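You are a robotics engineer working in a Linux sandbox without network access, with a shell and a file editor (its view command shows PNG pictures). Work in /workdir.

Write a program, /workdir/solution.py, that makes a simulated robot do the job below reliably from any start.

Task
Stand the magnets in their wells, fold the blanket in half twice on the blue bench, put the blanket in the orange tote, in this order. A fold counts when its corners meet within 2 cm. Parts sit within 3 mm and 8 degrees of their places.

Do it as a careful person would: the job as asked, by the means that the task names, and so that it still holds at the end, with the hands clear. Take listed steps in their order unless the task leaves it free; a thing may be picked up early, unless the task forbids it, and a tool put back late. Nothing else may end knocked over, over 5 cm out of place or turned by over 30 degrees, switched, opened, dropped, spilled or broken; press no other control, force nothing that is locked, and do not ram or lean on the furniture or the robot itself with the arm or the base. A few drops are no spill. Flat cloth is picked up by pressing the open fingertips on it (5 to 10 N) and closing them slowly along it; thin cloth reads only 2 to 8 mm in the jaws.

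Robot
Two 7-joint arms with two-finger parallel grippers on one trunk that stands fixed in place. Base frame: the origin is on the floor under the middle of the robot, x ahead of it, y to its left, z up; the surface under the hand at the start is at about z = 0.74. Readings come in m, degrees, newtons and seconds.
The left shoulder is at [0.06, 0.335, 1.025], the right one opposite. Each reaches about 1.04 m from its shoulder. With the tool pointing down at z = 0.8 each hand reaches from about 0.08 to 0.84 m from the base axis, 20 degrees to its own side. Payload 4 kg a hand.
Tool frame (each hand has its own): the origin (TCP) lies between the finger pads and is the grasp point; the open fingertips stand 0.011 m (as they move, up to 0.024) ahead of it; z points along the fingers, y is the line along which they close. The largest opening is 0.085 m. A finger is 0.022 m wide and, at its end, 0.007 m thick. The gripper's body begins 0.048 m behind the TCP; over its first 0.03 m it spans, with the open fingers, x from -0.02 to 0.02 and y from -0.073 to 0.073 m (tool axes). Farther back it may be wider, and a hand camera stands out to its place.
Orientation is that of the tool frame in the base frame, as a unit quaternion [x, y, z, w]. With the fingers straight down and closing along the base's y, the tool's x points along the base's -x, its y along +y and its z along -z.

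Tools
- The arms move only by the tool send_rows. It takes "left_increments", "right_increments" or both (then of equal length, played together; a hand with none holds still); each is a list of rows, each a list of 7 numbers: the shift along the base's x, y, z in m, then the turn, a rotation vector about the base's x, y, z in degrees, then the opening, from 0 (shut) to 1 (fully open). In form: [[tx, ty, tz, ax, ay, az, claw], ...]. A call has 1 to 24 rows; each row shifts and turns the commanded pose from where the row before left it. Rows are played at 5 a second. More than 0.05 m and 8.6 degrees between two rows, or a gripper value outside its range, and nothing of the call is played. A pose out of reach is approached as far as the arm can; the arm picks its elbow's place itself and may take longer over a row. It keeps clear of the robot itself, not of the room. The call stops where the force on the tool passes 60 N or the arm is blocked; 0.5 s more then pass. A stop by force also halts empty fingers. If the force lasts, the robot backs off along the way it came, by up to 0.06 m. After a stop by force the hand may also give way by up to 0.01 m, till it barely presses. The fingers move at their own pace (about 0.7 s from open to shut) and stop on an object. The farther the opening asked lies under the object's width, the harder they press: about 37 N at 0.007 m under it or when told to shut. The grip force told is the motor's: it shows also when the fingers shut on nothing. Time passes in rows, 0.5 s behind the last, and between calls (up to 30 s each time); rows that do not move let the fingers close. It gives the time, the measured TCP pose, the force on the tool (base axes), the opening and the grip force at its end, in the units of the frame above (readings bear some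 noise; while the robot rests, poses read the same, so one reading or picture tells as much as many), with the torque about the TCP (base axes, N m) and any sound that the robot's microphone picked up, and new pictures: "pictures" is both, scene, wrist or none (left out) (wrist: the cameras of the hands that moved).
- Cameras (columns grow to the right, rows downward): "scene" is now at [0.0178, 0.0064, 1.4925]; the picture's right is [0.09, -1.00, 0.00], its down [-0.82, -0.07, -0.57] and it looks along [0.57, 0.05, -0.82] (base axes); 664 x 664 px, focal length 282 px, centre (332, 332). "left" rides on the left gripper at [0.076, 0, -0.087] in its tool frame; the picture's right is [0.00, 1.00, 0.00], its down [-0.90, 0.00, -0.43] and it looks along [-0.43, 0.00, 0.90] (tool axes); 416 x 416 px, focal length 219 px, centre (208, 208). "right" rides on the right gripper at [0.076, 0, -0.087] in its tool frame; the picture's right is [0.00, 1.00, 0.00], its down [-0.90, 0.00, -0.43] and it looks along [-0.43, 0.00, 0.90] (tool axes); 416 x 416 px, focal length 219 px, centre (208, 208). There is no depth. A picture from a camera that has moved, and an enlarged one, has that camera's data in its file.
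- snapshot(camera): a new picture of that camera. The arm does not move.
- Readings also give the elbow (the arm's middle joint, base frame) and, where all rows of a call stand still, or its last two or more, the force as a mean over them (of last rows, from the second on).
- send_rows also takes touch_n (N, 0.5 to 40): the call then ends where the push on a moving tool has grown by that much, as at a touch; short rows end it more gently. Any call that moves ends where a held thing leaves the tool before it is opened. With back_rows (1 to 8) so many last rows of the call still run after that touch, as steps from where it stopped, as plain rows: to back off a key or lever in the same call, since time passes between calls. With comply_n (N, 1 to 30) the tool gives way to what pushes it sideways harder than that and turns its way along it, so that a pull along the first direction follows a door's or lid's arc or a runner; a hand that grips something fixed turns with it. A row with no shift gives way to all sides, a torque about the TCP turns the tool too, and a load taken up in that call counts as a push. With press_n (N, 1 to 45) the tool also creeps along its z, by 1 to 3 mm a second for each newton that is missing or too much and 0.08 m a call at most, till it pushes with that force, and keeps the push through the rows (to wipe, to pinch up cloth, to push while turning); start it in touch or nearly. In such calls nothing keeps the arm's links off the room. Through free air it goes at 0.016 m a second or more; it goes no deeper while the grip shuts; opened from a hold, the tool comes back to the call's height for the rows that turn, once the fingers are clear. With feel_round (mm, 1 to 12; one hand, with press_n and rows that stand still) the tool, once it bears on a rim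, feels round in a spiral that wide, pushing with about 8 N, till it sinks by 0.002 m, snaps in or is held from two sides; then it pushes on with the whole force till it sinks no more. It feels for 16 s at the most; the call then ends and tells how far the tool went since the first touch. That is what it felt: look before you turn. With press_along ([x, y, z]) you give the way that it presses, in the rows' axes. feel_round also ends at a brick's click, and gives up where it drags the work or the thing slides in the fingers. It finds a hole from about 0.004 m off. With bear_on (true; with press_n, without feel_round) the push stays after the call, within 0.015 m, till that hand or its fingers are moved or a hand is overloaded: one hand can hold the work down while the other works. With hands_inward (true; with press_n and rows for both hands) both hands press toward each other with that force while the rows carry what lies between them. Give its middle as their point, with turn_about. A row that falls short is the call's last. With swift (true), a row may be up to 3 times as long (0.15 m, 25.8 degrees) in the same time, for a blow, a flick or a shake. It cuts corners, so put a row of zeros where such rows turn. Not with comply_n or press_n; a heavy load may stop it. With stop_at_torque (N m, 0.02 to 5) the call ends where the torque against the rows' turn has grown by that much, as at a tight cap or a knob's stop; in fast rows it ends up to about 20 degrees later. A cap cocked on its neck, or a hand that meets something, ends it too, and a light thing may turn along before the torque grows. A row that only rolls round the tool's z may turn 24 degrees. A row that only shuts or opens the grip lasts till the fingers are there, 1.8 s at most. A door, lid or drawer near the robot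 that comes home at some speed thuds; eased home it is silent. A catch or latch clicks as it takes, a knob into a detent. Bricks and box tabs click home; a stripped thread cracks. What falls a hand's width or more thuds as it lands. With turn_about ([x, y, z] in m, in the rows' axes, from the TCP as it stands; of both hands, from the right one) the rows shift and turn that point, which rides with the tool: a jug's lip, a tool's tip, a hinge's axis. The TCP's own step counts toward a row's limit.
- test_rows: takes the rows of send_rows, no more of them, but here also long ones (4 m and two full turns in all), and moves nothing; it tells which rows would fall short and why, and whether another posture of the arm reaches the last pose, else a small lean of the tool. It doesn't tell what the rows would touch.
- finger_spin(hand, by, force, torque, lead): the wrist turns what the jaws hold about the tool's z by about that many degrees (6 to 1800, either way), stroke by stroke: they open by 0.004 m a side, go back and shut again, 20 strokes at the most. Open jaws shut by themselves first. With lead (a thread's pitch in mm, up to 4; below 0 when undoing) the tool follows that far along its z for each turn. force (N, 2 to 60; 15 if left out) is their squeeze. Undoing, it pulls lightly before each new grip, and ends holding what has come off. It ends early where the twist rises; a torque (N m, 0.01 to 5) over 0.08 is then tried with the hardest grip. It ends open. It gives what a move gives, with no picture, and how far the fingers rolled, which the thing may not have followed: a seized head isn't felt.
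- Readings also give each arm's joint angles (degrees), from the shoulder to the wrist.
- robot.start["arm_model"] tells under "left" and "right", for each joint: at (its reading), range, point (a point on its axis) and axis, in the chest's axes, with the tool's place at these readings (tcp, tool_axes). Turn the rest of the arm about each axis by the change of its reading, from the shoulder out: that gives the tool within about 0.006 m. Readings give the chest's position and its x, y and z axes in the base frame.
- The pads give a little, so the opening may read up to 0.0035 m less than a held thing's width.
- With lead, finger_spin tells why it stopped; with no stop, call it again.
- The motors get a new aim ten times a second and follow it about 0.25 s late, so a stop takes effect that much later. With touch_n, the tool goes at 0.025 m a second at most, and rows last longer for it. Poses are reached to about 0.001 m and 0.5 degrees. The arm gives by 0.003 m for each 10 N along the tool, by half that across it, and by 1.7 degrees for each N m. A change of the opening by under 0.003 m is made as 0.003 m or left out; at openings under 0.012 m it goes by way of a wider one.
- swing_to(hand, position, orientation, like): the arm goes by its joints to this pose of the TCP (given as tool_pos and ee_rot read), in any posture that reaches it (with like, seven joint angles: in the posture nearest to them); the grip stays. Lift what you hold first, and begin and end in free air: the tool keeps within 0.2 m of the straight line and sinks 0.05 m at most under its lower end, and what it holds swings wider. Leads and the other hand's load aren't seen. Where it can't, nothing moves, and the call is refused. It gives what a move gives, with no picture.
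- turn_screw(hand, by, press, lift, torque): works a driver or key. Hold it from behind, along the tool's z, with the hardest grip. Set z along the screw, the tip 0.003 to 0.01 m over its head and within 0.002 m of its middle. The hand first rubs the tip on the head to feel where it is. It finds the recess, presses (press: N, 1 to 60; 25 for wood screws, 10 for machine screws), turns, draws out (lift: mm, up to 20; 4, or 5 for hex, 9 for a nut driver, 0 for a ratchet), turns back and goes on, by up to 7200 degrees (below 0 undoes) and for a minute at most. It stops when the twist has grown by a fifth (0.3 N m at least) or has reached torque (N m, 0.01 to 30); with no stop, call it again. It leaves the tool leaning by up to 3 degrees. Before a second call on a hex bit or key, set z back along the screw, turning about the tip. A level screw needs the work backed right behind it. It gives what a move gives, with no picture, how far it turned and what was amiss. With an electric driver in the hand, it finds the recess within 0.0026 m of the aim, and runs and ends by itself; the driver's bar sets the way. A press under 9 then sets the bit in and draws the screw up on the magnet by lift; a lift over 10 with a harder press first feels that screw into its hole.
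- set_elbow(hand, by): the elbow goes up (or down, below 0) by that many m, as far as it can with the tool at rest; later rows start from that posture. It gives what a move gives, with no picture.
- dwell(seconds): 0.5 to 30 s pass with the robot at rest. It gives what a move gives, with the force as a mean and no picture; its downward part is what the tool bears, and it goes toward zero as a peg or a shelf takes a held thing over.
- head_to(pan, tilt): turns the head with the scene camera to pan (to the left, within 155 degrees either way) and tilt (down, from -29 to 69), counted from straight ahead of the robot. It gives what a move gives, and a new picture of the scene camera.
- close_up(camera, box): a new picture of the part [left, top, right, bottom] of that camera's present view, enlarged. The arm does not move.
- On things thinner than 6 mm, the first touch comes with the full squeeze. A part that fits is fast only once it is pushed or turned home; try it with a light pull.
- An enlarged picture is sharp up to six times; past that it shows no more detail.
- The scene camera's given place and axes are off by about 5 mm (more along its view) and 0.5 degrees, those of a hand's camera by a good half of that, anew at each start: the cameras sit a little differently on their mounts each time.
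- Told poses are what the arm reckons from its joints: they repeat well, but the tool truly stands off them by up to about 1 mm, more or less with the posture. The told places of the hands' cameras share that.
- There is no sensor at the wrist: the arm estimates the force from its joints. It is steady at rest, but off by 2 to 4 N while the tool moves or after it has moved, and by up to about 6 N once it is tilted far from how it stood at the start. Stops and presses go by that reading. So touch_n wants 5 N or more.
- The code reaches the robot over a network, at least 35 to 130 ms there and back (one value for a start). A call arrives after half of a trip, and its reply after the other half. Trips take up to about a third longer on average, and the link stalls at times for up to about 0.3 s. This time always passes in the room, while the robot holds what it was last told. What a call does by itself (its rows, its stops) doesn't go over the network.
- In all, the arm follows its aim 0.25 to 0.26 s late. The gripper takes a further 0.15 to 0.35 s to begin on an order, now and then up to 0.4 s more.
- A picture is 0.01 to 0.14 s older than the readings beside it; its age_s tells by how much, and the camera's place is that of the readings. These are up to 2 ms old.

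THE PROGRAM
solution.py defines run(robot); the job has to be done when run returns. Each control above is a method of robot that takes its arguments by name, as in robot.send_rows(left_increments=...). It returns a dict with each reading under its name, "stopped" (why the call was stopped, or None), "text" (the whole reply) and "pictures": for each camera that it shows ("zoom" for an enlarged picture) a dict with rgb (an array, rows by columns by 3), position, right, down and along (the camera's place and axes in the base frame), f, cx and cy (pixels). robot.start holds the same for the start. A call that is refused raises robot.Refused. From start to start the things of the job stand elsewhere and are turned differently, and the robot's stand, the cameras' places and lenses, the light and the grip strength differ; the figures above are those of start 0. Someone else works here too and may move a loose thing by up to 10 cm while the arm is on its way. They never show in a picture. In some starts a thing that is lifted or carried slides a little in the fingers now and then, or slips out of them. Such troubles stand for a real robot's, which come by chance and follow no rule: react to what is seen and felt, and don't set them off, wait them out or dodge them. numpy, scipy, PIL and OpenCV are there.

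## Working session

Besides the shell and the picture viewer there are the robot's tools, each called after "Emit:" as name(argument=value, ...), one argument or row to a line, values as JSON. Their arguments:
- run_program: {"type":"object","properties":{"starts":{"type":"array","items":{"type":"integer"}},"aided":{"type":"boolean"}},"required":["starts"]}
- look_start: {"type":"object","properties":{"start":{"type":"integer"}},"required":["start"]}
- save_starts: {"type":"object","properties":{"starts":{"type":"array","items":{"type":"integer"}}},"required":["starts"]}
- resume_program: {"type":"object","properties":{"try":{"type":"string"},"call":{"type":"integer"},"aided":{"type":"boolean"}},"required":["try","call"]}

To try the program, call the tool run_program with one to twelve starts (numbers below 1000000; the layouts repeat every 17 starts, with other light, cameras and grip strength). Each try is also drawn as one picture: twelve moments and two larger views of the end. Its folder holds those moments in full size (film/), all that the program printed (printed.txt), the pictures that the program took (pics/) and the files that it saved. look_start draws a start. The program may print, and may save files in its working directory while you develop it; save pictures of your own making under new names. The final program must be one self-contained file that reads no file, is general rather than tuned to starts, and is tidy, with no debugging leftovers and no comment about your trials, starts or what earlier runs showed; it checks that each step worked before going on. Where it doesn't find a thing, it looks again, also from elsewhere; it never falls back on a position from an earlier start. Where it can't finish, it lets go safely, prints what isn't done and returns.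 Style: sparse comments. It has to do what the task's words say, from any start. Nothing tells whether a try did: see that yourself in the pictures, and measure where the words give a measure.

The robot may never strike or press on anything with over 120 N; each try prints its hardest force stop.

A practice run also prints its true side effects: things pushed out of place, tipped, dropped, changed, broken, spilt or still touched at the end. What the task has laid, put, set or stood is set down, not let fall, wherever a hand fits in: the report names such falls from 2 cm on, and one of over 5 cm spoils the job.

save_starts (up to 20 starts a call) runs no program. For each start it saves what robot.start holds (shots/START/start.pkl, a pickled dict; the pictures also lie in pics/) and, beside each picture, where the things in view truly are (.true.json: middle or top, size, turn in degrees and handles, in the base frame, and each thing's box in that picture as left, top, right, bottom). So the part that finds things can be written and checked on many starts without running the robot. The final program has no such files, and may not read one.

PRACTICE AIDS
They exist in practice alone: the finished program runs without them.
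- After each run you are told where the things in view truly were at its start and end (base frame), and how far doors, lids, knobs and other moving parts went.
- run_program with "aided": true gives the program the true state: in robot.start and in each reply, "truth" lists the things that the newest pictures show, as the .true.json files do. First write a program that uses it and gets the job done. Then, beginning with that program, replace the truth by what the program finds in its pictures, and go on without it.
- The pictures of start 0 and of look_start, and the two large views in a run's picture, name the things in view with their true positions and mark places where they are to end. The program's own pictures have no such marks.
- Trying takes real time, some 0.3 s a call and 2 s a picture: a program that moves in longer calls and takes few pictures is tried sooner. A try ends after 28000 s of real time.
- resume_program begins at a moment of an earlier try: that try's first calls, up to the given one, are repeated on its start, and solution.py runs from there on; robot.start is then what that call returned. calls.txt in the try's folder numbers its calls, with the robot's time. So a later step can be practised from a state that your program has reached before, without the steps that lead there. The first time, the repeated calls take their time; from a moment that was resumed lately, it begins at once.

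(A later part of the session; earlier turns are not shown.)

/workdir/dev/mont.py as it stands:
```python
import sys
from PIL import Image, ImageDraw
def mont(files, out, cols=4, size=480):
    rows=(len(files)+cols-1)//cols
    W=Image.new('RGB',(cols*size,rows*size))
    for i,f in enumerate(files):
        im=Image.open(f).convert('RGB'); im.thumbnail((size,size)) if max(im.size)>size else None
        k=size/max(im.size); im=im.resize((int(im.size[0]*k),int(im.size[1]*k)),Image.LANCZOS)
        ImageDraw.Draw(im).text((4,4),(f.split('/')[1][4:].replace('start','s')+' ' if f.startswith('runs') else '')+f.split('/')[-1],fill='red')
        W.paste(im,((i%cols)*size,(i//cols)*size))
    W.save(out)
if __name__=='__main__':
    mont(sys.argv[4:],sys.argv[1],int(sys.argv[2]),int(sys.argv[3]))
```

```bash
cd /workdir && cut -c1-260 runs/079_start53/log.txt | tail -50; ls runs/079_start53 runs/079_start53/pics
```

```text
[29] send_rows reach t=259.9 real=451 scene+right+left | l [0.4355 0.6653 1.0604] F[1.9, -0.9, -1.2] gap 0.0849 g0.0 q[-54   8 -14  96   2  50  -2] | r [ 0.5572 -0.2777  1.0596] F[1.0, 1.2, -1.6] gap 0.0851 g0.1 q[17  8 14 97 -4 51  4]
[30] snapshot zoom t=None real=453 scene
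[31] close_up zoom t=None real=454 zoom
     > 8.00 times; it has an f, cx and cy of its own
## RES fold2 [[4, 6, -3], [-3, -9, 2], [1, 7, 5], [-1, -4, -3]] worst 16 mid [457, 302, 744] [0.0849, 0.0851] 0.765 0.26
[32] send_rows reach<view_at<overlook<survey_tote<put_away t=262.4 real=458 right | r [ 0.59   -0.0901  1.0961] F[0.7, -0.4, -0.9] gap 0.0851 g0.1 q[24 24  5 66 -9 74 23]
## shift right None [0.9607 1.     0.9919]
## tote [ 0.6182 -0.065   0.74  ] 0.03297201544046402 0.3445699214935303 0.22799797356128693 True
[33] send_rows reach<view_at<overlook<inspect<measure t=265.8 real=465 right+left | l [0.5395 0.2291 0.9944] F[1.2, -2.3, -1.8] gap 0.0849 g0.1 q[-19  22 -39  91  13  60   6] | r [ 0.5565 -0.2764  1.0598] F[0.7, 1.6, 0.2] gap 0.0851 g0.1 q[18  7 14 98 -4 50  4
## shift left None [0.9927 1.     0.9765]
## size [-5.662   1.4084] [1.3708 7.7063] [1.2489 1.7615 1.233  2.7844] [0.6878 0.2996 0.456  0.3061 0.6829 0.1243 0.444  0.1247]
##      TRUE [16, 15, 12, 10, 8, 7] [[4, 6, -3], [-3, -9, 2], [1, 7, 5], [-1, -4, -3]] top 0.765
[34] close_up enlarge<check_packet<put_away t=None real=466 zoom
     > 5.94 times; it has an f, cx and cy of its own
## storing ('left', 'right') 1.0854079016561657 [array([-0.1094,  0.    ,  0.    ]), array([-0.1094, 15.    ,  0.    ])] [array([ 0.033, 20.   , 30.   ]), array([ 0.033, 20.   ,  0.   ])]
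## storing ('right', 'left') 1.839403530029528 [array([-0.1094, 15.    ,  0.    ]), array([-0.1094, 20.    ,  0.    ])] [array([ 0.033, 20.   ,  0.   ]), array([ 0.033, 40.   ,  0.   ])]
## storing ['right'] 0.04587354166506365 [array([-0.1094, 15.    ,  0.    ])] [array([ 0.033, 10.   ,  0.   ])]
[35] send_rows reach<put_away t=269.6 real=471  | l [0.6563 0.1404 0.8102] F[0.7, -1.3, -1.0] gap 0.0849 g0.1 q[ 10  56 -21  59  20  68 -29] | r [0.4707 0.1401 0.8097] F[0.2, 0.8, -1.5] gap 0.0851 g0.0 q[ 61  47  11  79   4  44 -57]
[36] send_rows gather<put_away t=271.1 real=476  | l [0.6562 0.1403 0.741 ] F[0.4, -2.6, -1.8] gap 0.06 g0.1 q[ 10  61 -20  62  22  62 -31] | r [0.4699 0.141  0.7447] F[0.6, 0.4, -0.9] gap 0.0605 g0.6 q[ 61  52  11  81   4  36 -58]
     c [[0.459, 0.306, 0.741], [0.452, 0.292, 0.746], [0.456, 0.307, 0.75], [0.454, 0.296, 0.741]] open 0.26 top 0.764
[37] send_rows gather<put_away t=272.5 real=487  | l [0.6573 0.1409 0.7357] F[-0.9, -2.2, 7.2] gap 0.0612 g2.8 q[ 10  62 -20  62  23  61 -32] | r [0.4709 0.1433 0.7398] F[0.5, 0.0, 6.4] gap 0.0612 g1.5 q[ 60  53  11  82   4  35 -58]
     c [[0.458, 0.306, 0.741], [0.452, 0.293, 0.746], [0.456, 0.307, 0.75], [0.453, 0.296, 0.741]] open 0.25 top 0.764
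[38] send_rows gather<put_away t=274.5 real=505  | l [0.6576 0.1619 0.7427] F[0.3, -5.4, 8.3] gap 0.0161 g2.7 q[  8  60 -20  64  22  60 -30] | r [0.4728 0.1658 0.7463] F[0.6, -2.5, 9.2] gap 0.0163 g3.9 q[ 62  54  11  76   3  39 -59]
     c [[0.461, 0.307, 0.741], [0.455, 0.294, 0.747], [0.459, 0.308, 0.75], [0.456, 0.297, 0.741]] open 0.23 top 0.77
## pinch [(0.0161, 8.3), (0.0163, 9.2)]
##      TRUE [15, 14, 14, 11, 9, 6] [[3, 6, -4], [-3, -8, 2], [1, 7, 5], [-2, -5, -4]] top 0.77
[39] send_rows lift<put_away t=277.6 real=533  | l [0.6555 0.1646 0.7613] F[0.1, -0.6, -0.7] gap 0.0037 g30.1 q[  7  59 -20  63  22  62 -29] | r [0.4709 0.1645 0.7645] F[1.2, 0.4, -0.9] gap 0.0023 g29.5 q[ 62  53  11  76   3  42 -58]
     c [[0.462, 0.31, 0.741], [0.443, 0.275, 0.741], [0.46, 0.31, 0.75], [0.457, 0.3, 0.741]] open 0.22 top 0.789
## lifted [(0.0037, 30.1), (0.0023, 29.5)]
## room 0.05082700096938535
[40] send_rows put_away t=282.7 real=590  | l [ 0.7418 -0.1223  0.7603] F[1.5, -3.5, 0.3] gap 0.0037 g30.1 q[ 16  68 -28  59  17  25 -40] | r [ 0.5559 -0.1208  0.7592] F[2.7, 0.4, 1.1] gap 0.0023 g29.3 q[ 35  41   9 109  17  14 -44]
     c [[0.555, 0.027, 0.745], [0.531, -0.001, 0.745], [0.556, 0.038, 0.75], [0.552, 0.02, 0.746]] open 0.24 top 0.784
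## follow [0.0037, 0.0023]
##      TRUE [36, 46, 18, 7, 12, 29] [[7, 6, -2], [-17, -22, -2], [8, 17, 3], [4, -1, -1]] top 0.784
[41] send_rows grip<sweep_off<put_away t=288.3 real=627  | l [ 0.7421 -0.1215  0.7595] F[2.6, -3.4, -1.2] gap 0.0115 g0.0 q[ 16  68 -28  59  17  25 -40] | r [ 0.5555 -0.1208  0.7591] F[1.3, 0.4, -0.6] gap 0.0129 g0.0 q[ 35  41   9 109  17  14 -44]
     c [[0.555, 0.028, 0.745], [0.531, 0.0, 0.745], [0.556, 0.039, 0.75], [0.551, 0.02, 0.746]] open 0.25 top 0.785
## room 0.05492115476294103
[42] send_rows sweep_off<put_away t=290.7 real=648  | l [ 0.7418 -0.1535  0.8394] F[2.0, -1.5, -3.6] gap 0.0115 g0.7 q[ 20  64 -29  52  18  36 -43] | r [ 0.5551 -0.1532  0.8395] F[1.1, 1.5, -1.8] gap 0.0124 g0.0 q[ 28  30   4 108  16  24 -38]
     c [[0.579, -0.016, 0.745], [0.554, -0.041, 0.745], [0.582, -0.004, 0.749], [0.575, -0.023, 0.746]] open 0.22 top 0.863
[43] send_rows reach<view_at<overlook<inspect<measure t=296.2 real=666 right+left | l [0.4354 0.6651 1.0596] F[1.0, -2.0, -1.9] gap 0.0849 g0.0 q[-49   8  -8  96   1  50   0] | r [ 0.6187 -0.0901  0.9646] F[0.6, -0.4, -1.4] gap 0.0851 g0.1 q[  6  33 -24  78  1
     c [[0.579, -0.016, 0.745], [0.554, -0.041, 0.745], [0.581, -0.004, 0.749], [0.575, -0.023, 0.746]] open 0.24 top 0.802
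## shift right None [0.9607 1.     0.9919]
## size [-4.9473 11.5706] [2.8582 5.825 ] [3.1776 9.9055 1.7649 4.7542] [ 0.7886 -0.0326  0.5583  0.      0.7968 -0.2092  0.5495 -0.1796]
##      TRUE [35, 45, 20, 8, 12, 27] [[7, 5, -1], [-18, -20, -1], [9, 17, 3], [3, -2, 0]] top 0.802
[44] close_up enlarge<check_packet<put_away t=None real=667 zoom
     > 5.47 times; it has an f, cx and cy of its own
[45] send_rows reach t=298.6 real=672 scene+right | r [ 0.5558 -0.2768  1.0601] F[0.9, 1.9, -1.2] gap 0.0851 g0.0 q[ -9   8 -16  97   3  50  -1]
[46] close_up zoom t=None real=673 zoom
     > 6.51 times; it has an f, cx and cy of its own
## RES tote [[7, 5, -1], [-18, -20, -1], [8, 17, 3], [3, -2, 0]] worst 46 mid [572, -21, 746] [0.0849, 0.0851] 0.802 0.24
runs/079_start53:
calls.txt
film
film.png
log.txt
pics
printed.txt
solution.py

runs/079_start53/pics:
086_left.json
086_left.png
086_right.json
086_right.png
087_left.json
087_left.png
087_scene.json
087_scene.png
093_left.json
093_left.png
093_scene.json
093_scene.png
094_left.json
094_left.png
095_zoom.json
095_zoom.png
096_zoom.json
096_zoom.png
110_left.json
110_left.png
113_left.json
113_left.png
113_right.json
113_right.png
120_left.json
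120_left.png
120_right.json
120_right.png
120_scene.json
120_scene.png
121_scene.json
121_scene.png
122_zoom.json
122_zoom.png
123_right.json
123_right.png
124_left.json
124_left.png
124_right.json
124_right.png
125_zoom.json
125_zoom.png
136_left.json
136_left.png
136_right.json
136_right.png
137_zoom.json
137_zoom.png
138_right.json
138_right.png
138_scene.json
138_scene.png
139_zoom.json
139_zoom.png
```

View /workdir/runs/079_start53/film.png

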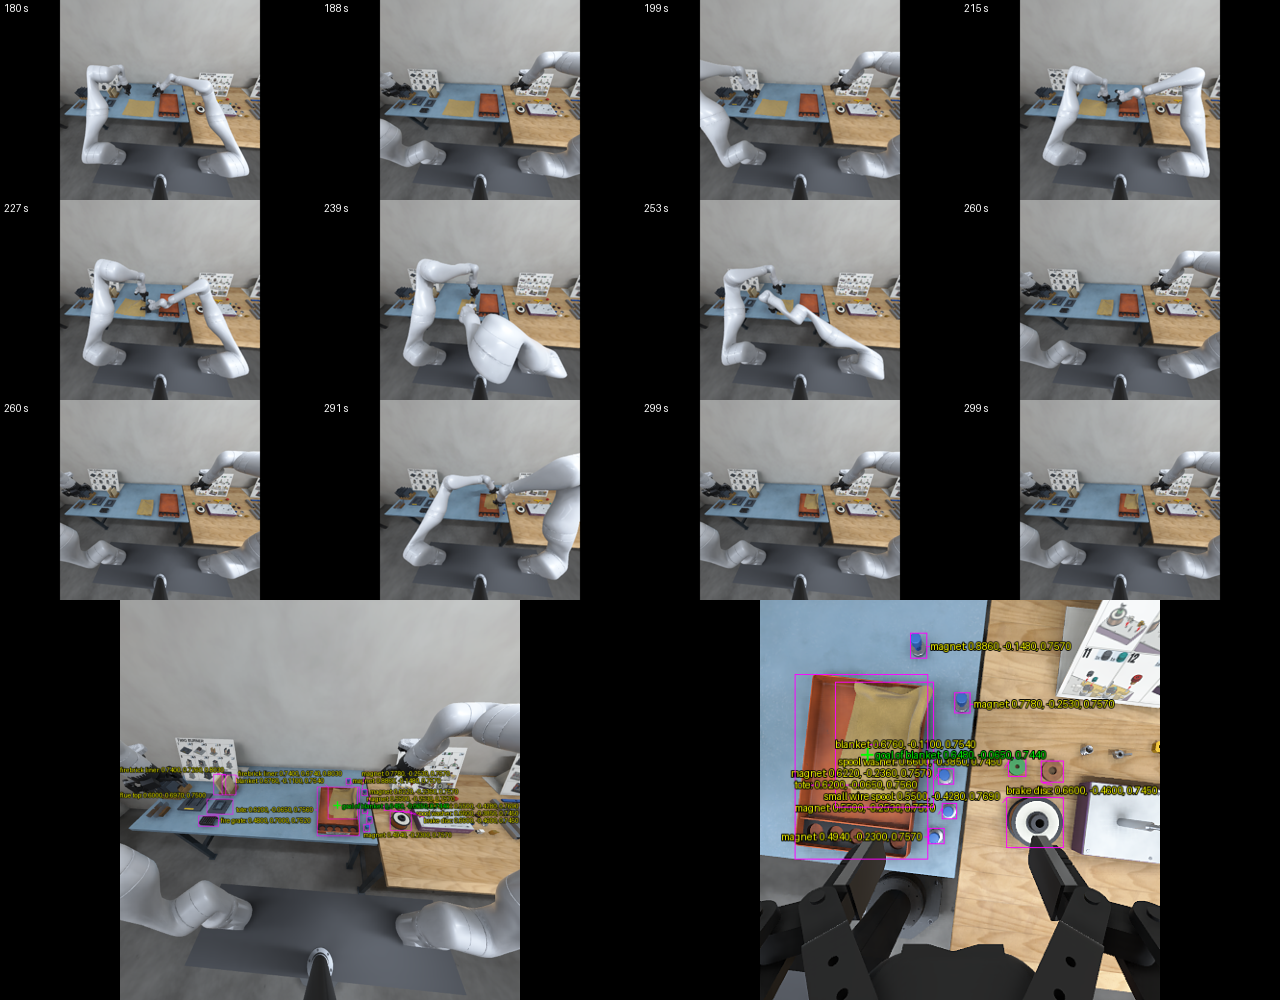

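```bash
cd /workdir && P=runs/079_start53/pics && python3 dev/mont.py v/a.png 3 500 $P/095_zoom.png $P/096_zoom.png $P/125_zoom.png $P/124_left.png $P/136_right.png $P/137_zoom.png; grep -E '^##|^     c' runs/079_start53/log.txt | cut -c1-200 | head -60
```

```text
## rough [(476.4, 'left', 7.5), (1.4, 'right', 0.0)]
     c [[0.445, 0.477, 0.741], [0.434, 0.12, 0.741], [0.433, 0.114, 0.741], [0.441, 0.468, 0.741]] open 0.51 top 0.754
     c [[0.448, 0.571, 0.741], [0.435, 0.214, 0.741], [0.433, 0.208, 0.741], [0.443, 0.562, 0.741]] open 0.51 top 0.754
## room 0.5841044577813181
## shift left None [0.9927 1.     0.9765]
## size [-4.9645 -5.6845] [-1.3263  3.6199] [1.7183 0.8078 0.7219 0.641 ] [0.6752 0.5573 0.4428 0.5651 0.6647 0.2038 0.4329 0.2066]
##      TRUE [357, 6, 354, 10, 363, 348] [[448, 571, 1], [435, 214, 1], [433, 208, 1], [443, 562, 1]] top 0.753
     c [[0.454, 0.567, 0.741], [0.439, 0.21, 0.741], [0.438, 0.204, 0.741], [0.448, 0.558, 0.741]] open 0.49 top 0.764
## pinch [(0.0113, 6.9)]
##      TRUE [357, 6, 354, 10, 363, 348] [[454, 567, 1], [439, 210, 1], [438, 204, 1], [448, 558, 1]] top 0.764
     c [[0.455, 0.566, 0.741], [0.439, 0.209, 0.741], [0.438, 0.203, 0.741], [0.449, 0.558, 0.741]] open 0.48 top 0.786
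## lifted [(0.0039, 29.7)]
     c [[0.464, 0.565, 0.741], [0.439, 0.209, 0.741], [0.438, 0.202, 0.741], [0.458, 0.557, 0.741]] open 0.42 top 0.864
## room 0.0384372515213562
## room 0.0010741920626873985
## room -0.003799130636466398
     c [[0.464, 0.565, 0.741], [0.433, 0.209, 0.741], [0.432, 0.203, 0.741], [0.458, 0.556, 0.741]] open 0.45 top 0.839
## room -0.0002801837493299972
     c [[0.464, 0.565, 0.741], [0.431, 0.217, 0.764], [0.431, 0.211, 0.769], [0.458, 0.556, 0.741]] open 0.47 top 0.8
## room 0.037414994685489464
     c [[0.462, 0.563, 0.741], [0.433, 0.215, 0.765], [0.434, 0.208, 0.772], [0.456, 0.554, 0.741]] open 0.47 top 0.8
## room 0.04460829802281471
     c [[0.466, 0.562, 0.741], [0.433, 0.215, 0.765], [0.434, 0.208, 0.771], [0.459, 0.554, 0.741]] open 0.4 top 0.865
## pinch 0.0039 0.0028 [0.4555 0.2282 0.7544]
##      TRUE [349, 9, 348, 10, 356, 340] [[466, 562, 1], [433, 215, 25], [434, 208, 31], [459, 554, 1]] top 0.865
## cloth [8 7 7 7 7 8 8 8 7 7 7 6 6 6 5 5 5 4 5 4 4 4 4 3 0 0 0 0 0 0 0 0 0 0 0 0 0 0 0 0 0 0 0 0 0 0 0 0 0 0] [ 9 21 24 24 22 17 13  8  4  0  0  0  0  0  0  0  0  0  0  0  0  0  0  0  0  0  0  0  0  
## room 0.01164700332796946
     c [[0.462, 0.304, 0.741], [0.424, 0.105, 0.833], [0.422, 0.106, 0.841], [0.457, 0.295, 0.741]] open 0.29 top 0.916
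     c [[0.462, 0.304, 0.741], [0.425, 0.152, 0.825], [0.424, 0.153, 0.833], [0.457, 0.295, 0.741]] open 0.28 top 0.901
## follow [0.0039, 0.0028]
##      TRUE [177, 8, 172, 10, 180, 168] [[462, 304, 1], [425, 152, 85], [424, 153, 93], [457, 295, 1]] top 0.901
## found [0.6927 0.2953 0.74  ] [0.4607 0.3015 0.74  ] 0.00021274486954125926 0.27 0.0205 0.024
##      TRUE [177, 8, 172, 10, 180, 168] [[462, 304, 1], [425, 152, 85], [424, 153, 93], [457, 295, 1]] top 0.901
## room 0.025651574456681328
     c [[0.462, 0.305, 0.741], [0.457, 0.271, 0.769], [0.459, 0.272, 0.777], [0.457, 0.296, 0.742]] open 0.25 top 0.778
## follow [0.0048, 0.0028]
##      TRUE [44, 8, 42, 10, 48, 36] [[3, 19, -16], [-2, -15, 12], [0, -14, 20], [-2, 10, -15]] top 0.778
     c [[0.46, 0.305, 0.741], [0.455, 0.272, 0.769], [0.457, 0.273, 0.777], [0.455, 0.296, 0.742]] open 0.25 top 0.777
## room 0.03563222457187609
     c [[0.46, 0.305, 0.741], [0.455, 0.271, 0.768], [0.459, 0.272, 0.776], [0.456, 0.296, 0.742]] open 0.25 top 0.776
## room 0.06022401723377703
     c [[0.461, 0.307, 0.741], [0.454, 0.293, 0.746], [0.458, 0.308, 0.749], [0.456, 0.298, 0.741]] open 0.26 top 0.765
## room 0.009194851642821272
## RES fold2 [[4, 6, -3], [-3, -9, 2], [1, 7, 5], [-1, -4, -3]] worst 16 mid [457, 302, 744] [0.0849, 0.0851] 0.765 0.26
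## shift right None [0.9607 1.     0.9919]
## tote [ 0.6182 -0.065   0.74  ] 0.03297201544046402 0.3445699214935303 0.22799797356128693 True
## shift left None [0.9927 1.     0.9765]
## size [-5.662   1.4084] [1.3708 7.7063] [1.2489 1.7615 1.233  2.7844] [0.6878 0.2996 0.456  0.3061 0.6829 0.1243 0.444  0.1247]
##      TRUE [16, 15, 12, 10, 8, 7] [[4, 6, -3], [-3, -9, 2], [1, 7, 5], [-1, -4, -3]] top 0.765
## storing ('left', 'right') 1.0854079016561657 [array([-0.1094,  0.    ,  0.    ]), array([-0.1094, 15.    ,  0.    ])] [array([ 0.033, 20.   , 30.   ]), array([ 0.033, 20.   ,  0.   ])]
## storing ('right', 'left') 1.839403530029528 [array([-0.1094, 15.    ,  0.    ]), array([-0.1094, 20.    ,  0.    ])] [array([ 0.033, 20.   ,  0.   ]), array([ 0.033, 40.   ,  0.   ])]
## storing ['right'] 0.04587354166506365 [array([-0.1094, 15.    ,  0.    ])] [array([ 0.033, 10.   ,  0.   ])]
     c [[0.459, 0.306, 0.741], [0.452, 0.292, 0.746], [0.456, 0.307, 0.75], [0.454, 0.296, 0.741]] open 0.26 top 0.764
     c [[0.458, 0.306, 0.741], [0.452, 0.293, 0.746], [0.456, 0.307, 0.75], [0.453, 0.296, 0.741]] open 0.25 top 0.764
     c [[0.461, 0.307, 0.741], [0.455, 0.294, 0.747], [0.459, 0.308, 0.75], [0.456, 0.297, 0.741]] open 0.23 top 0.77
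## pinch [(0.0161, 8.3), (0.0163, 9.2)]
##      TRUE [15, 14, 14, 11, 9, 6] [[3, 6, -4], [-3, -8, 2], [1, 7, 5], [-2, -5, -4]] top 0.77
     c [[0.462, 0.31, 0.741], [0.443, 0.275, 0.741], [0.46, 0.31, 0.75], [0.457, 0.3, 0.741]] open 0.22 top 0.789
## lifted [(0.0037, 30.1), (0.0023, 29.5)]
## room 0.05082700096938535
```

View /workdir/v/a.png

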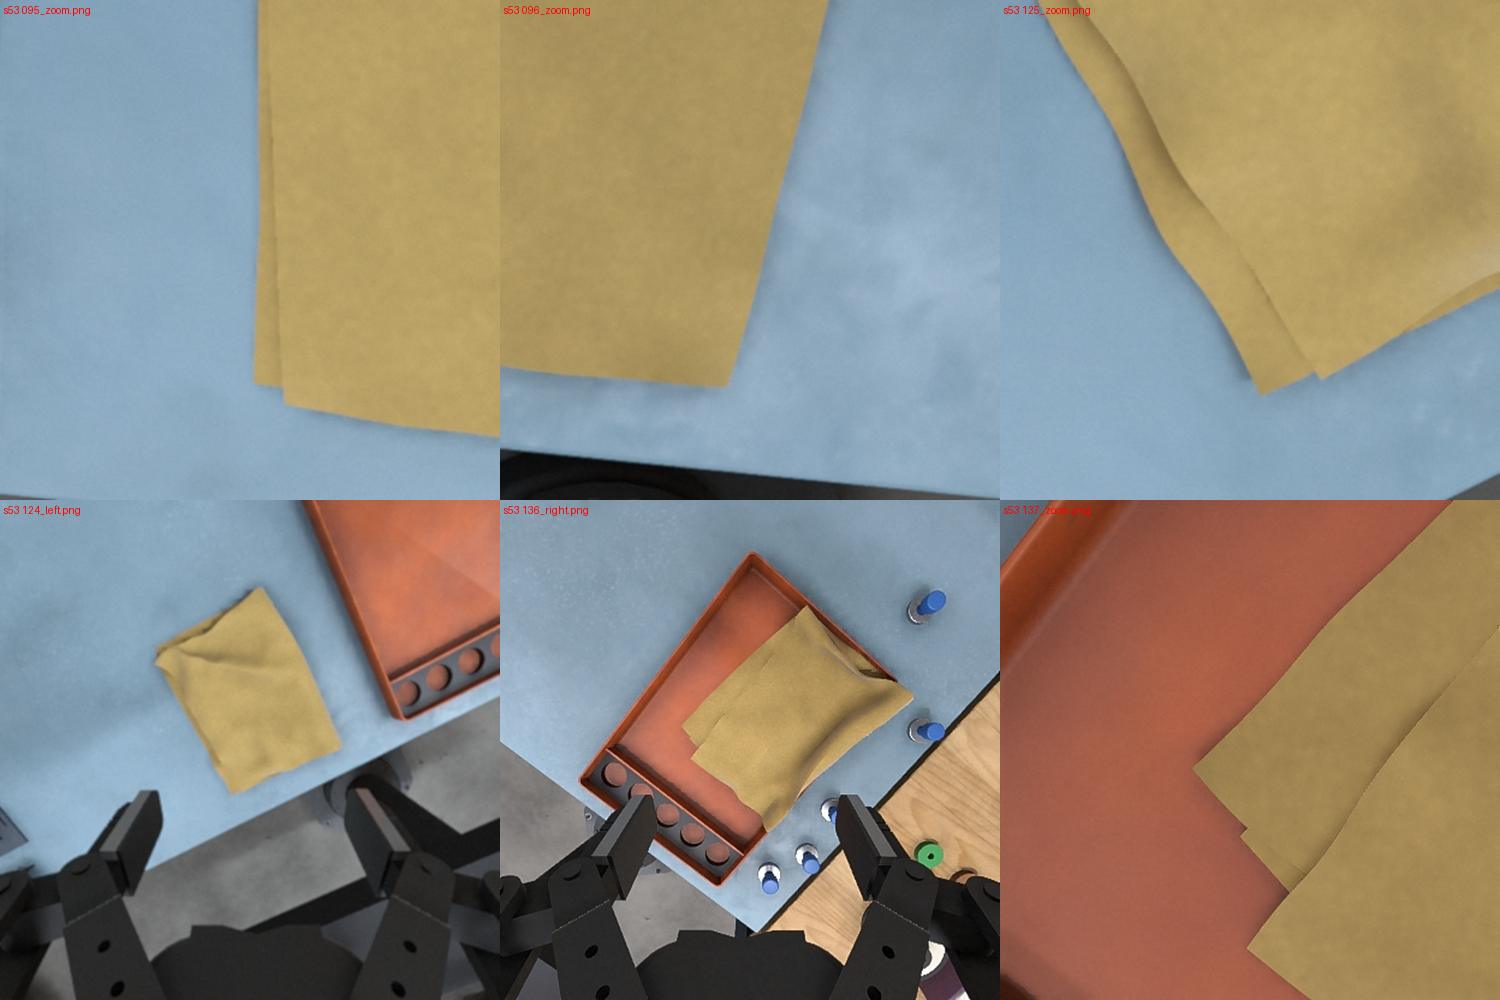

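```bash
cd /workdir && for r in 076 077 078; do echo == $r; sed -n '/RES fold2/,$p' runs/${r}_start53/log.txt | grep -E '^\[|^     c|RES|pinch|lifted' | cut -c1-170; done
```

```text
== 076
== 077
## RES fold2 [[4, 11, -5], [-3, -15, 1], [-1, 3, 7], [0, 1, -5]] worst 27 mid [444, 290, 746] [0.0851, 0.0851] 0.764 0.26
[30] send_rows reach<view_at<overlook<inspect<measure t=262.4 real=377 left | l [0.5332 0.229  0.9946] F[2.6, -1.3, -0.7] gap 0.0851 g0.0 q[-15  21 -37  92  16  60 -13]
[31] send_rows reach t=266.3 real=382  | l [0.4349 0.6663 1.0598] F[1.6, -1.0, -0.6] gap 0.0851 g0.1 q[-54   9 -14  96   3  51  -2] | r [0.5782 0.1497 0.8099] F[0.9, -1.2
[32] send_rows gather t=267.8 real=387  | r [0.5792 0.1505 0.7428] F[0.8, -0.5, -0.4] gap 0.0605 g0.1 q[ 49  65   8  51   0  58 -34]
[33] send_rows gather t=269.2 real=398  | r [0.5802 0.1527 0.7393] F[1.1, 0.0, 6.0] gap 0.0612 g1.5 q[ 49  65   8  51   0  56 -34]
     c [[0.447, 0.301, 0.741], [0.443, 0.275, 0.746], [0.443, 0.293, 0.753], [0.444, 0.291, 0.741]] open 0.26 top 0.763
[34] send_rows gather t=271.4 real=416  | r [0.5777 0.1747 0.7447] F[1.5, -2.8, 7.4] gap 0.0156 g2.3 q[ 50  67   8  46   0  60 -36]
     c [[0.441, 0.284, 0.741], [0.439, 0.255, 0.746], [0.437, 0.276, 0.75], [0.439, 0.274, 0.742]] open 0.24 top 0.769
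## pinch [(0.0156, 7.4)]
[35] send_rows lift t=273.9 real=440  | r [0.5739 0.1743 0.7618] F[2.3, 0.8, -1.5] gap 0.0032 g30.2 q[ 50  65   8  45   0  62 -35]
     c [[0.439, 0.284, 0.741], [0.437, 0.254, 0.746], [0.435, 0.275, 0.75], [0.437, 0.273, 0.742]] open 0.23 top 0.789
## lifted [(0.0032, 30.2)]
## RES lifted [[3, 12, -4], [-2, -17, 1], [-2, 4, 5], [0, 1, -3]] worst 30 mid [437, 272, 745] [0.0851, 0.0032] 0.789 0.23
[36] send_rows  t=276.1 real=455  | r [0.5747 0.1729 0.8398] F[-1.8, -1.4, -1.3] gap 0.0032 g29.9 q[ 49  60   7  42   0  70 -34]
     c [[0.446, 0.228, 0.741], [0.454, 0.195, 0.745], [0.444, 0.215, 0.746], [0.448, 0.214, 0.743]] open 0.16 top 0.863
[37] close_up zoom t=None real=457 zoom
     c [[0.446, 0.228, 0.741], [0.453, 0.195, 0.744], [0.443, 0.215, 0.746], [0.448, 0.214, 0.743]] open 0.17 top 0.863
[38] send_rows  t=278.8 real=474 right | r [0.6478 0.0651 0.8398] F[0.2, 0.5, -1.2] gap 0.0032 g30.1 q[ 40  58   9  47  -2  68 -34]
     c [[0.526, 0.138, 0.741], [0.531, 0.107, 0.745], [0.522, 0.126, 0.747], [0.526, 0.123, 0.742]] open 0.17 top 0.863
[39] close_up zoom t=None real=475 zoom
## RES way [[1, 14, -3], [3, -17, 1], [-4, 3, 3], [0, 0, -2]] worst 32 mid [526, 124, 744] [0.0851, 0.0032] 0.863 0.17
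[40] send_rows  t=281.0 real=491 right | r [ 0.6474 -0.0144  0.8396] F[-0.5, 1.7, -0.9] gap 0.0032 g29.5 q[ 34  51   8  62  -2  59 -29]
     c [[0.522, 0.083, 0.745], [0.526, 0.064, 0.773], [0.519, 0.077, 0.762], [0.522, 0.07, 0.756]] open 0.19 top 0.863
[41] close_up zoom t=None real=492 zoom
## RES way [[1, 9, -14], [3, -10, 14], [-3, 4, 3], [-1, -3, -3]] worst 34 mid [522, 74, 759] [0.0851, 0.0032] 0.863 0.19
[42] send_rows  t=283.1 real=512 right | r [ 0.6469 -0.0856  0.8201] F[1.8, 0.9, -0.5] gap 0.0032 g29.9 q[ 29  48   8  73  -1  50 -23]
     c [[0.521, 0.014, 0.745], [0.525, -0.021, 0.75], [0.517, -0.006, 0.752], [0.521, -0.005, 0.746]] open 0.2 top 0.844
[43] close_up zoom t=None real=513 zoom
     c [[0.521, 0.014, 0.745], [0.525, -0.021, 0.75], [0.517, -0.007, 0.752], [0.521, -0.005, 0.746]] open 0.2 top 0.844
## RES way [[2, 19, -3], [3, -17, 2], [-4, -2, 4], [0, 0, -2]] worst 36 mid [521, -5, 748] [0.0851, 0.0032] 0.844 0.2
[44] send_rows  t=284.9 real=528 right | r [ 0.6477 -0.1098  0.7852] F[-0.1, 0.3, 0.5] gap 0.0032 g30.3 q[ 26  50   7  77  -2  45 -21]
     c [[0.521, 0.012, 0.745], [0.523, -0.02, 0.751], [0.516, -0.007, 0.754], [0.519, -0.006, 0.746]] open 0.23 top 0.809
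[45] close_up zoom t=None real=530 zoom
## RES way [[3, 17, -4], [2, -15, 2], [-4, -1, 5], [-1, -1, -3]] worst 33 mid [520, -5, 749] [0.0851, 0.0032] 0.809 0.23
[46] send_rows  t=286.6 real=543 right | r [ 0.648  -0.1126  0.7602] F[-0.9, -0.4, 1.2] gap 0.0032 g29.8 q[ 25  51   6  78  -2  42 -20]
     c [[0.521, 0.013, 0.745], [0.522, -0.019, 0.75], [0.515, -0.005, 0.755], [0.518, -0.004, 0.746]] open 0.24 top 0.787
[47] close_up zoom t=None real=545 zoom
## RES way [[4, 17, -4], [2, -15, 1], [-4, -1, 6], [-1, 0, -3]] worst 32 mid [519, -4, 749] [0.0851, 0.0032] 0.787 0.24
[48] send_rows grip<sweep_off t=288.1 real=555  | r [ 0.6481 -0.1128  0.7605] F[-0.5, 0.7, 1.6] gap 0.0352 g0.0 q[ 25  51   6  78  -2  42 -20]
     c [[0.522, 0.016, 0.745], [0.522, -0.016, 0.75], [0.516, -0.002, 0.755], [0.518, 0.0, 0.746]] open 0.25 top 0.785
[49] send_rows sweep_off t=290.4 real=567  | r [ 0.6475 -0.1475  0.8401] F[0.2, 0.1, -1.2] gap 0.0352 g0.0 q[ 22  44   6  77  -2  50 -17]
     c [[0.522, 0.017, 0.745], [0.522, -0.016, 0.75], [0.516, 0.0, 0.756], [0.518, 0.001, 0.746]] open 0.26 top 0.784
[50] send_rows reach t=293.0 real=572 scene+right | r [ 0.5565 -0.2767  1.0605] F[0.1, 0.8, -1.9] gap 0.0851 g0.1 q[10  7  5 97 -2 51  3]
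[51] close_up zoom t=None real=574 zoom
## RES tote [[4, 16, -4], [1, -17, 1], [-4, 0, 7], [-1, 1, -3]] worst 33 mid [520, 1, 749] [0.0851, 0.0851] 0.784 0.26
[52] send_rows reach<view_at<overlook<inspect<measure t=295.3 real=577 right | r [ 0.6169 -0.0902  0.9592] F[0.0, -0.2, -1.2] gap 0.0851 g0.1 q[16 31 -6 80 -3 52 20]
== 078
## RES fold2 [[3, 11, -4], [-2, -15, 1], [2, 2, 5], [-3, 2, -3]] worst 27 mid [443, 315, 745] [0.0851, 0.0851] 0.763 0.26
[30] send_rows reach<view_at<overlook<survey_tote<put_away t=262.2 real=383 right | r [ 0.5892 -0.0913  1.0974] F[2.2, 0.5, -1.4] gap 0.0851 g0.0 q[22 24  1 66 -7 74 22]
[31] send_rows reach<view_at<overlook<inspect<measure t=265.7 real=389 right+left | l [0.5243 0.2277 0.9948] F[3.3, -0.9, -1.1] gap 0.0851 g0.0 q[-14  19 -36  94  14  59 
[32] send_rows reach<put_away t=269.6 real=395  | l [0.4351 0.6655 1.0604] F[2.4, -1.1, -1.2] gap 0.0851 g0.0 q[-55   8 -14  96   3  50  -2] | r [0.5618 0.1554 0.8092] F[
[33] send_rows gather<put_away t=271.1 real=400  | r [0.5631 0.1538 0.7438] F[0.5, 0.7, -0.9] gap 0.0605 g0.1 q[ 54  62  10  58   4  51 -49]
[34] send_rows gather<put_away t=272.5 real=408  | r [0.5635 0.1569 0.7403] F[-0.1, 0.7, 6.1] gap 0.0612 g2.2 q[ 53  62  10  59   4  50 -49]
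[35] send_rows gather<put_away t=274.5 real=422  | r [0.5643 0.1792 0.7457] F[0.3, -2.1, 9.9] gap 0.0156 g2.2 q[ 54  64  10  52   4  55 -50]
     c [[0.444, 0.322, 0.741], [0.44, 0.293, 0.746], [0.445, 0.313, 0.75], [0.44, 0.313, 0.742]] open 0.24 top 0.778
## pinch [(0.0156, 9.9)]
[36] send_rows lift<put_away t=277.1 real=441  | r [0.5608 0.1775 0.763 ] F[-0.3, 0.6, -1.8] gap 0.0039 g3.9 q[ 55  63  10  51   4  58 -50]
     c [[0.448, 0.327, 0.741], [0.444, 0.294, 0.747], [0.449, 0.318, 0.75], [0.444, 0.318, 0.742]] open 0.24 top 0.788
## lifted [(0.0039, 3.9)]
[37] send_rows put_away t=282.5 real=484  | r [ 0.6515 -0.1116  0.7923] F[1.6, 0.8, -0.7] gap 0.0039 g3.7 q[ 26  47   5  83   3  37 -25]
     c [[0.551, 0.047, 0.757], [0.549, 0.009, 0.75], [0.559, 0.036, 0.756], [0.548, 0.036, 0.749]] open 0.24 top 0.815
[38] send_rows put_away t=283.7 real=493  | r [ 0.6517 -0.1196  0.7606] F[-0.5, 1.3, 1.8] gap 0.0044 g4.5 q[ 25  49   5  84   3  32 -24]
     c [[0.551, 0.047, 0.756], [0.549, 0.008, 0.751], [0.559, 0.036, 0.756], [0.548, 0.037, 0.749]] open 0.26 top 0.783
[39] send_rows grip<sweep_off<put_away t=284.9 real=501  | r [ 0.6515 -0.1193  0.7594] F[-0.7, 2.2, 1.3] gap 0.0304 g0.1 q[ 25  49   5  84   3  32 -24]
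     c [[0.551, 0.047, 0.756], [0.549, 0.009, 0.751], [0.559, 0.037, 0.756], [0.548, 0.037, 0.748]] open 0.26 top 0.781
[40] send_rows sweep_off<put_away t=287.2 real=512  | r [ 0.652 -0.149  0.84 ] F[1.1, 0.6, -1.5] gap 0.0304 g0.2 q[ 22  41   4  84   3  41 -21]
[41] send_rows reach<view_at<overlook<inspect<measure t=289.6 real=517 right | r [ 0.6201 -0.0904  0.9641] F[0.5, -1.9, -2.8] gap 0.0851 g0.0 q[ 12  31 -14  79   2  53  1
[42] send_rows reach t=292.2 real=524 scene+right | r [ 0.5565 -0.2766  1.0602] F[2.8, 2.3, 0.9] gap 0.0851 g0.1 q[ 2  8 -4 97  1 51  0]
[43] close_up zoom t=None real=525 zoom
## RES tote [[0, 15, 3], [-5, -23, -2], [8, 4, 3], [-3, 5, -5]] worst 38 mid [552, 32, 753] [0.0851, 0.0851] 0.78 0.27
```

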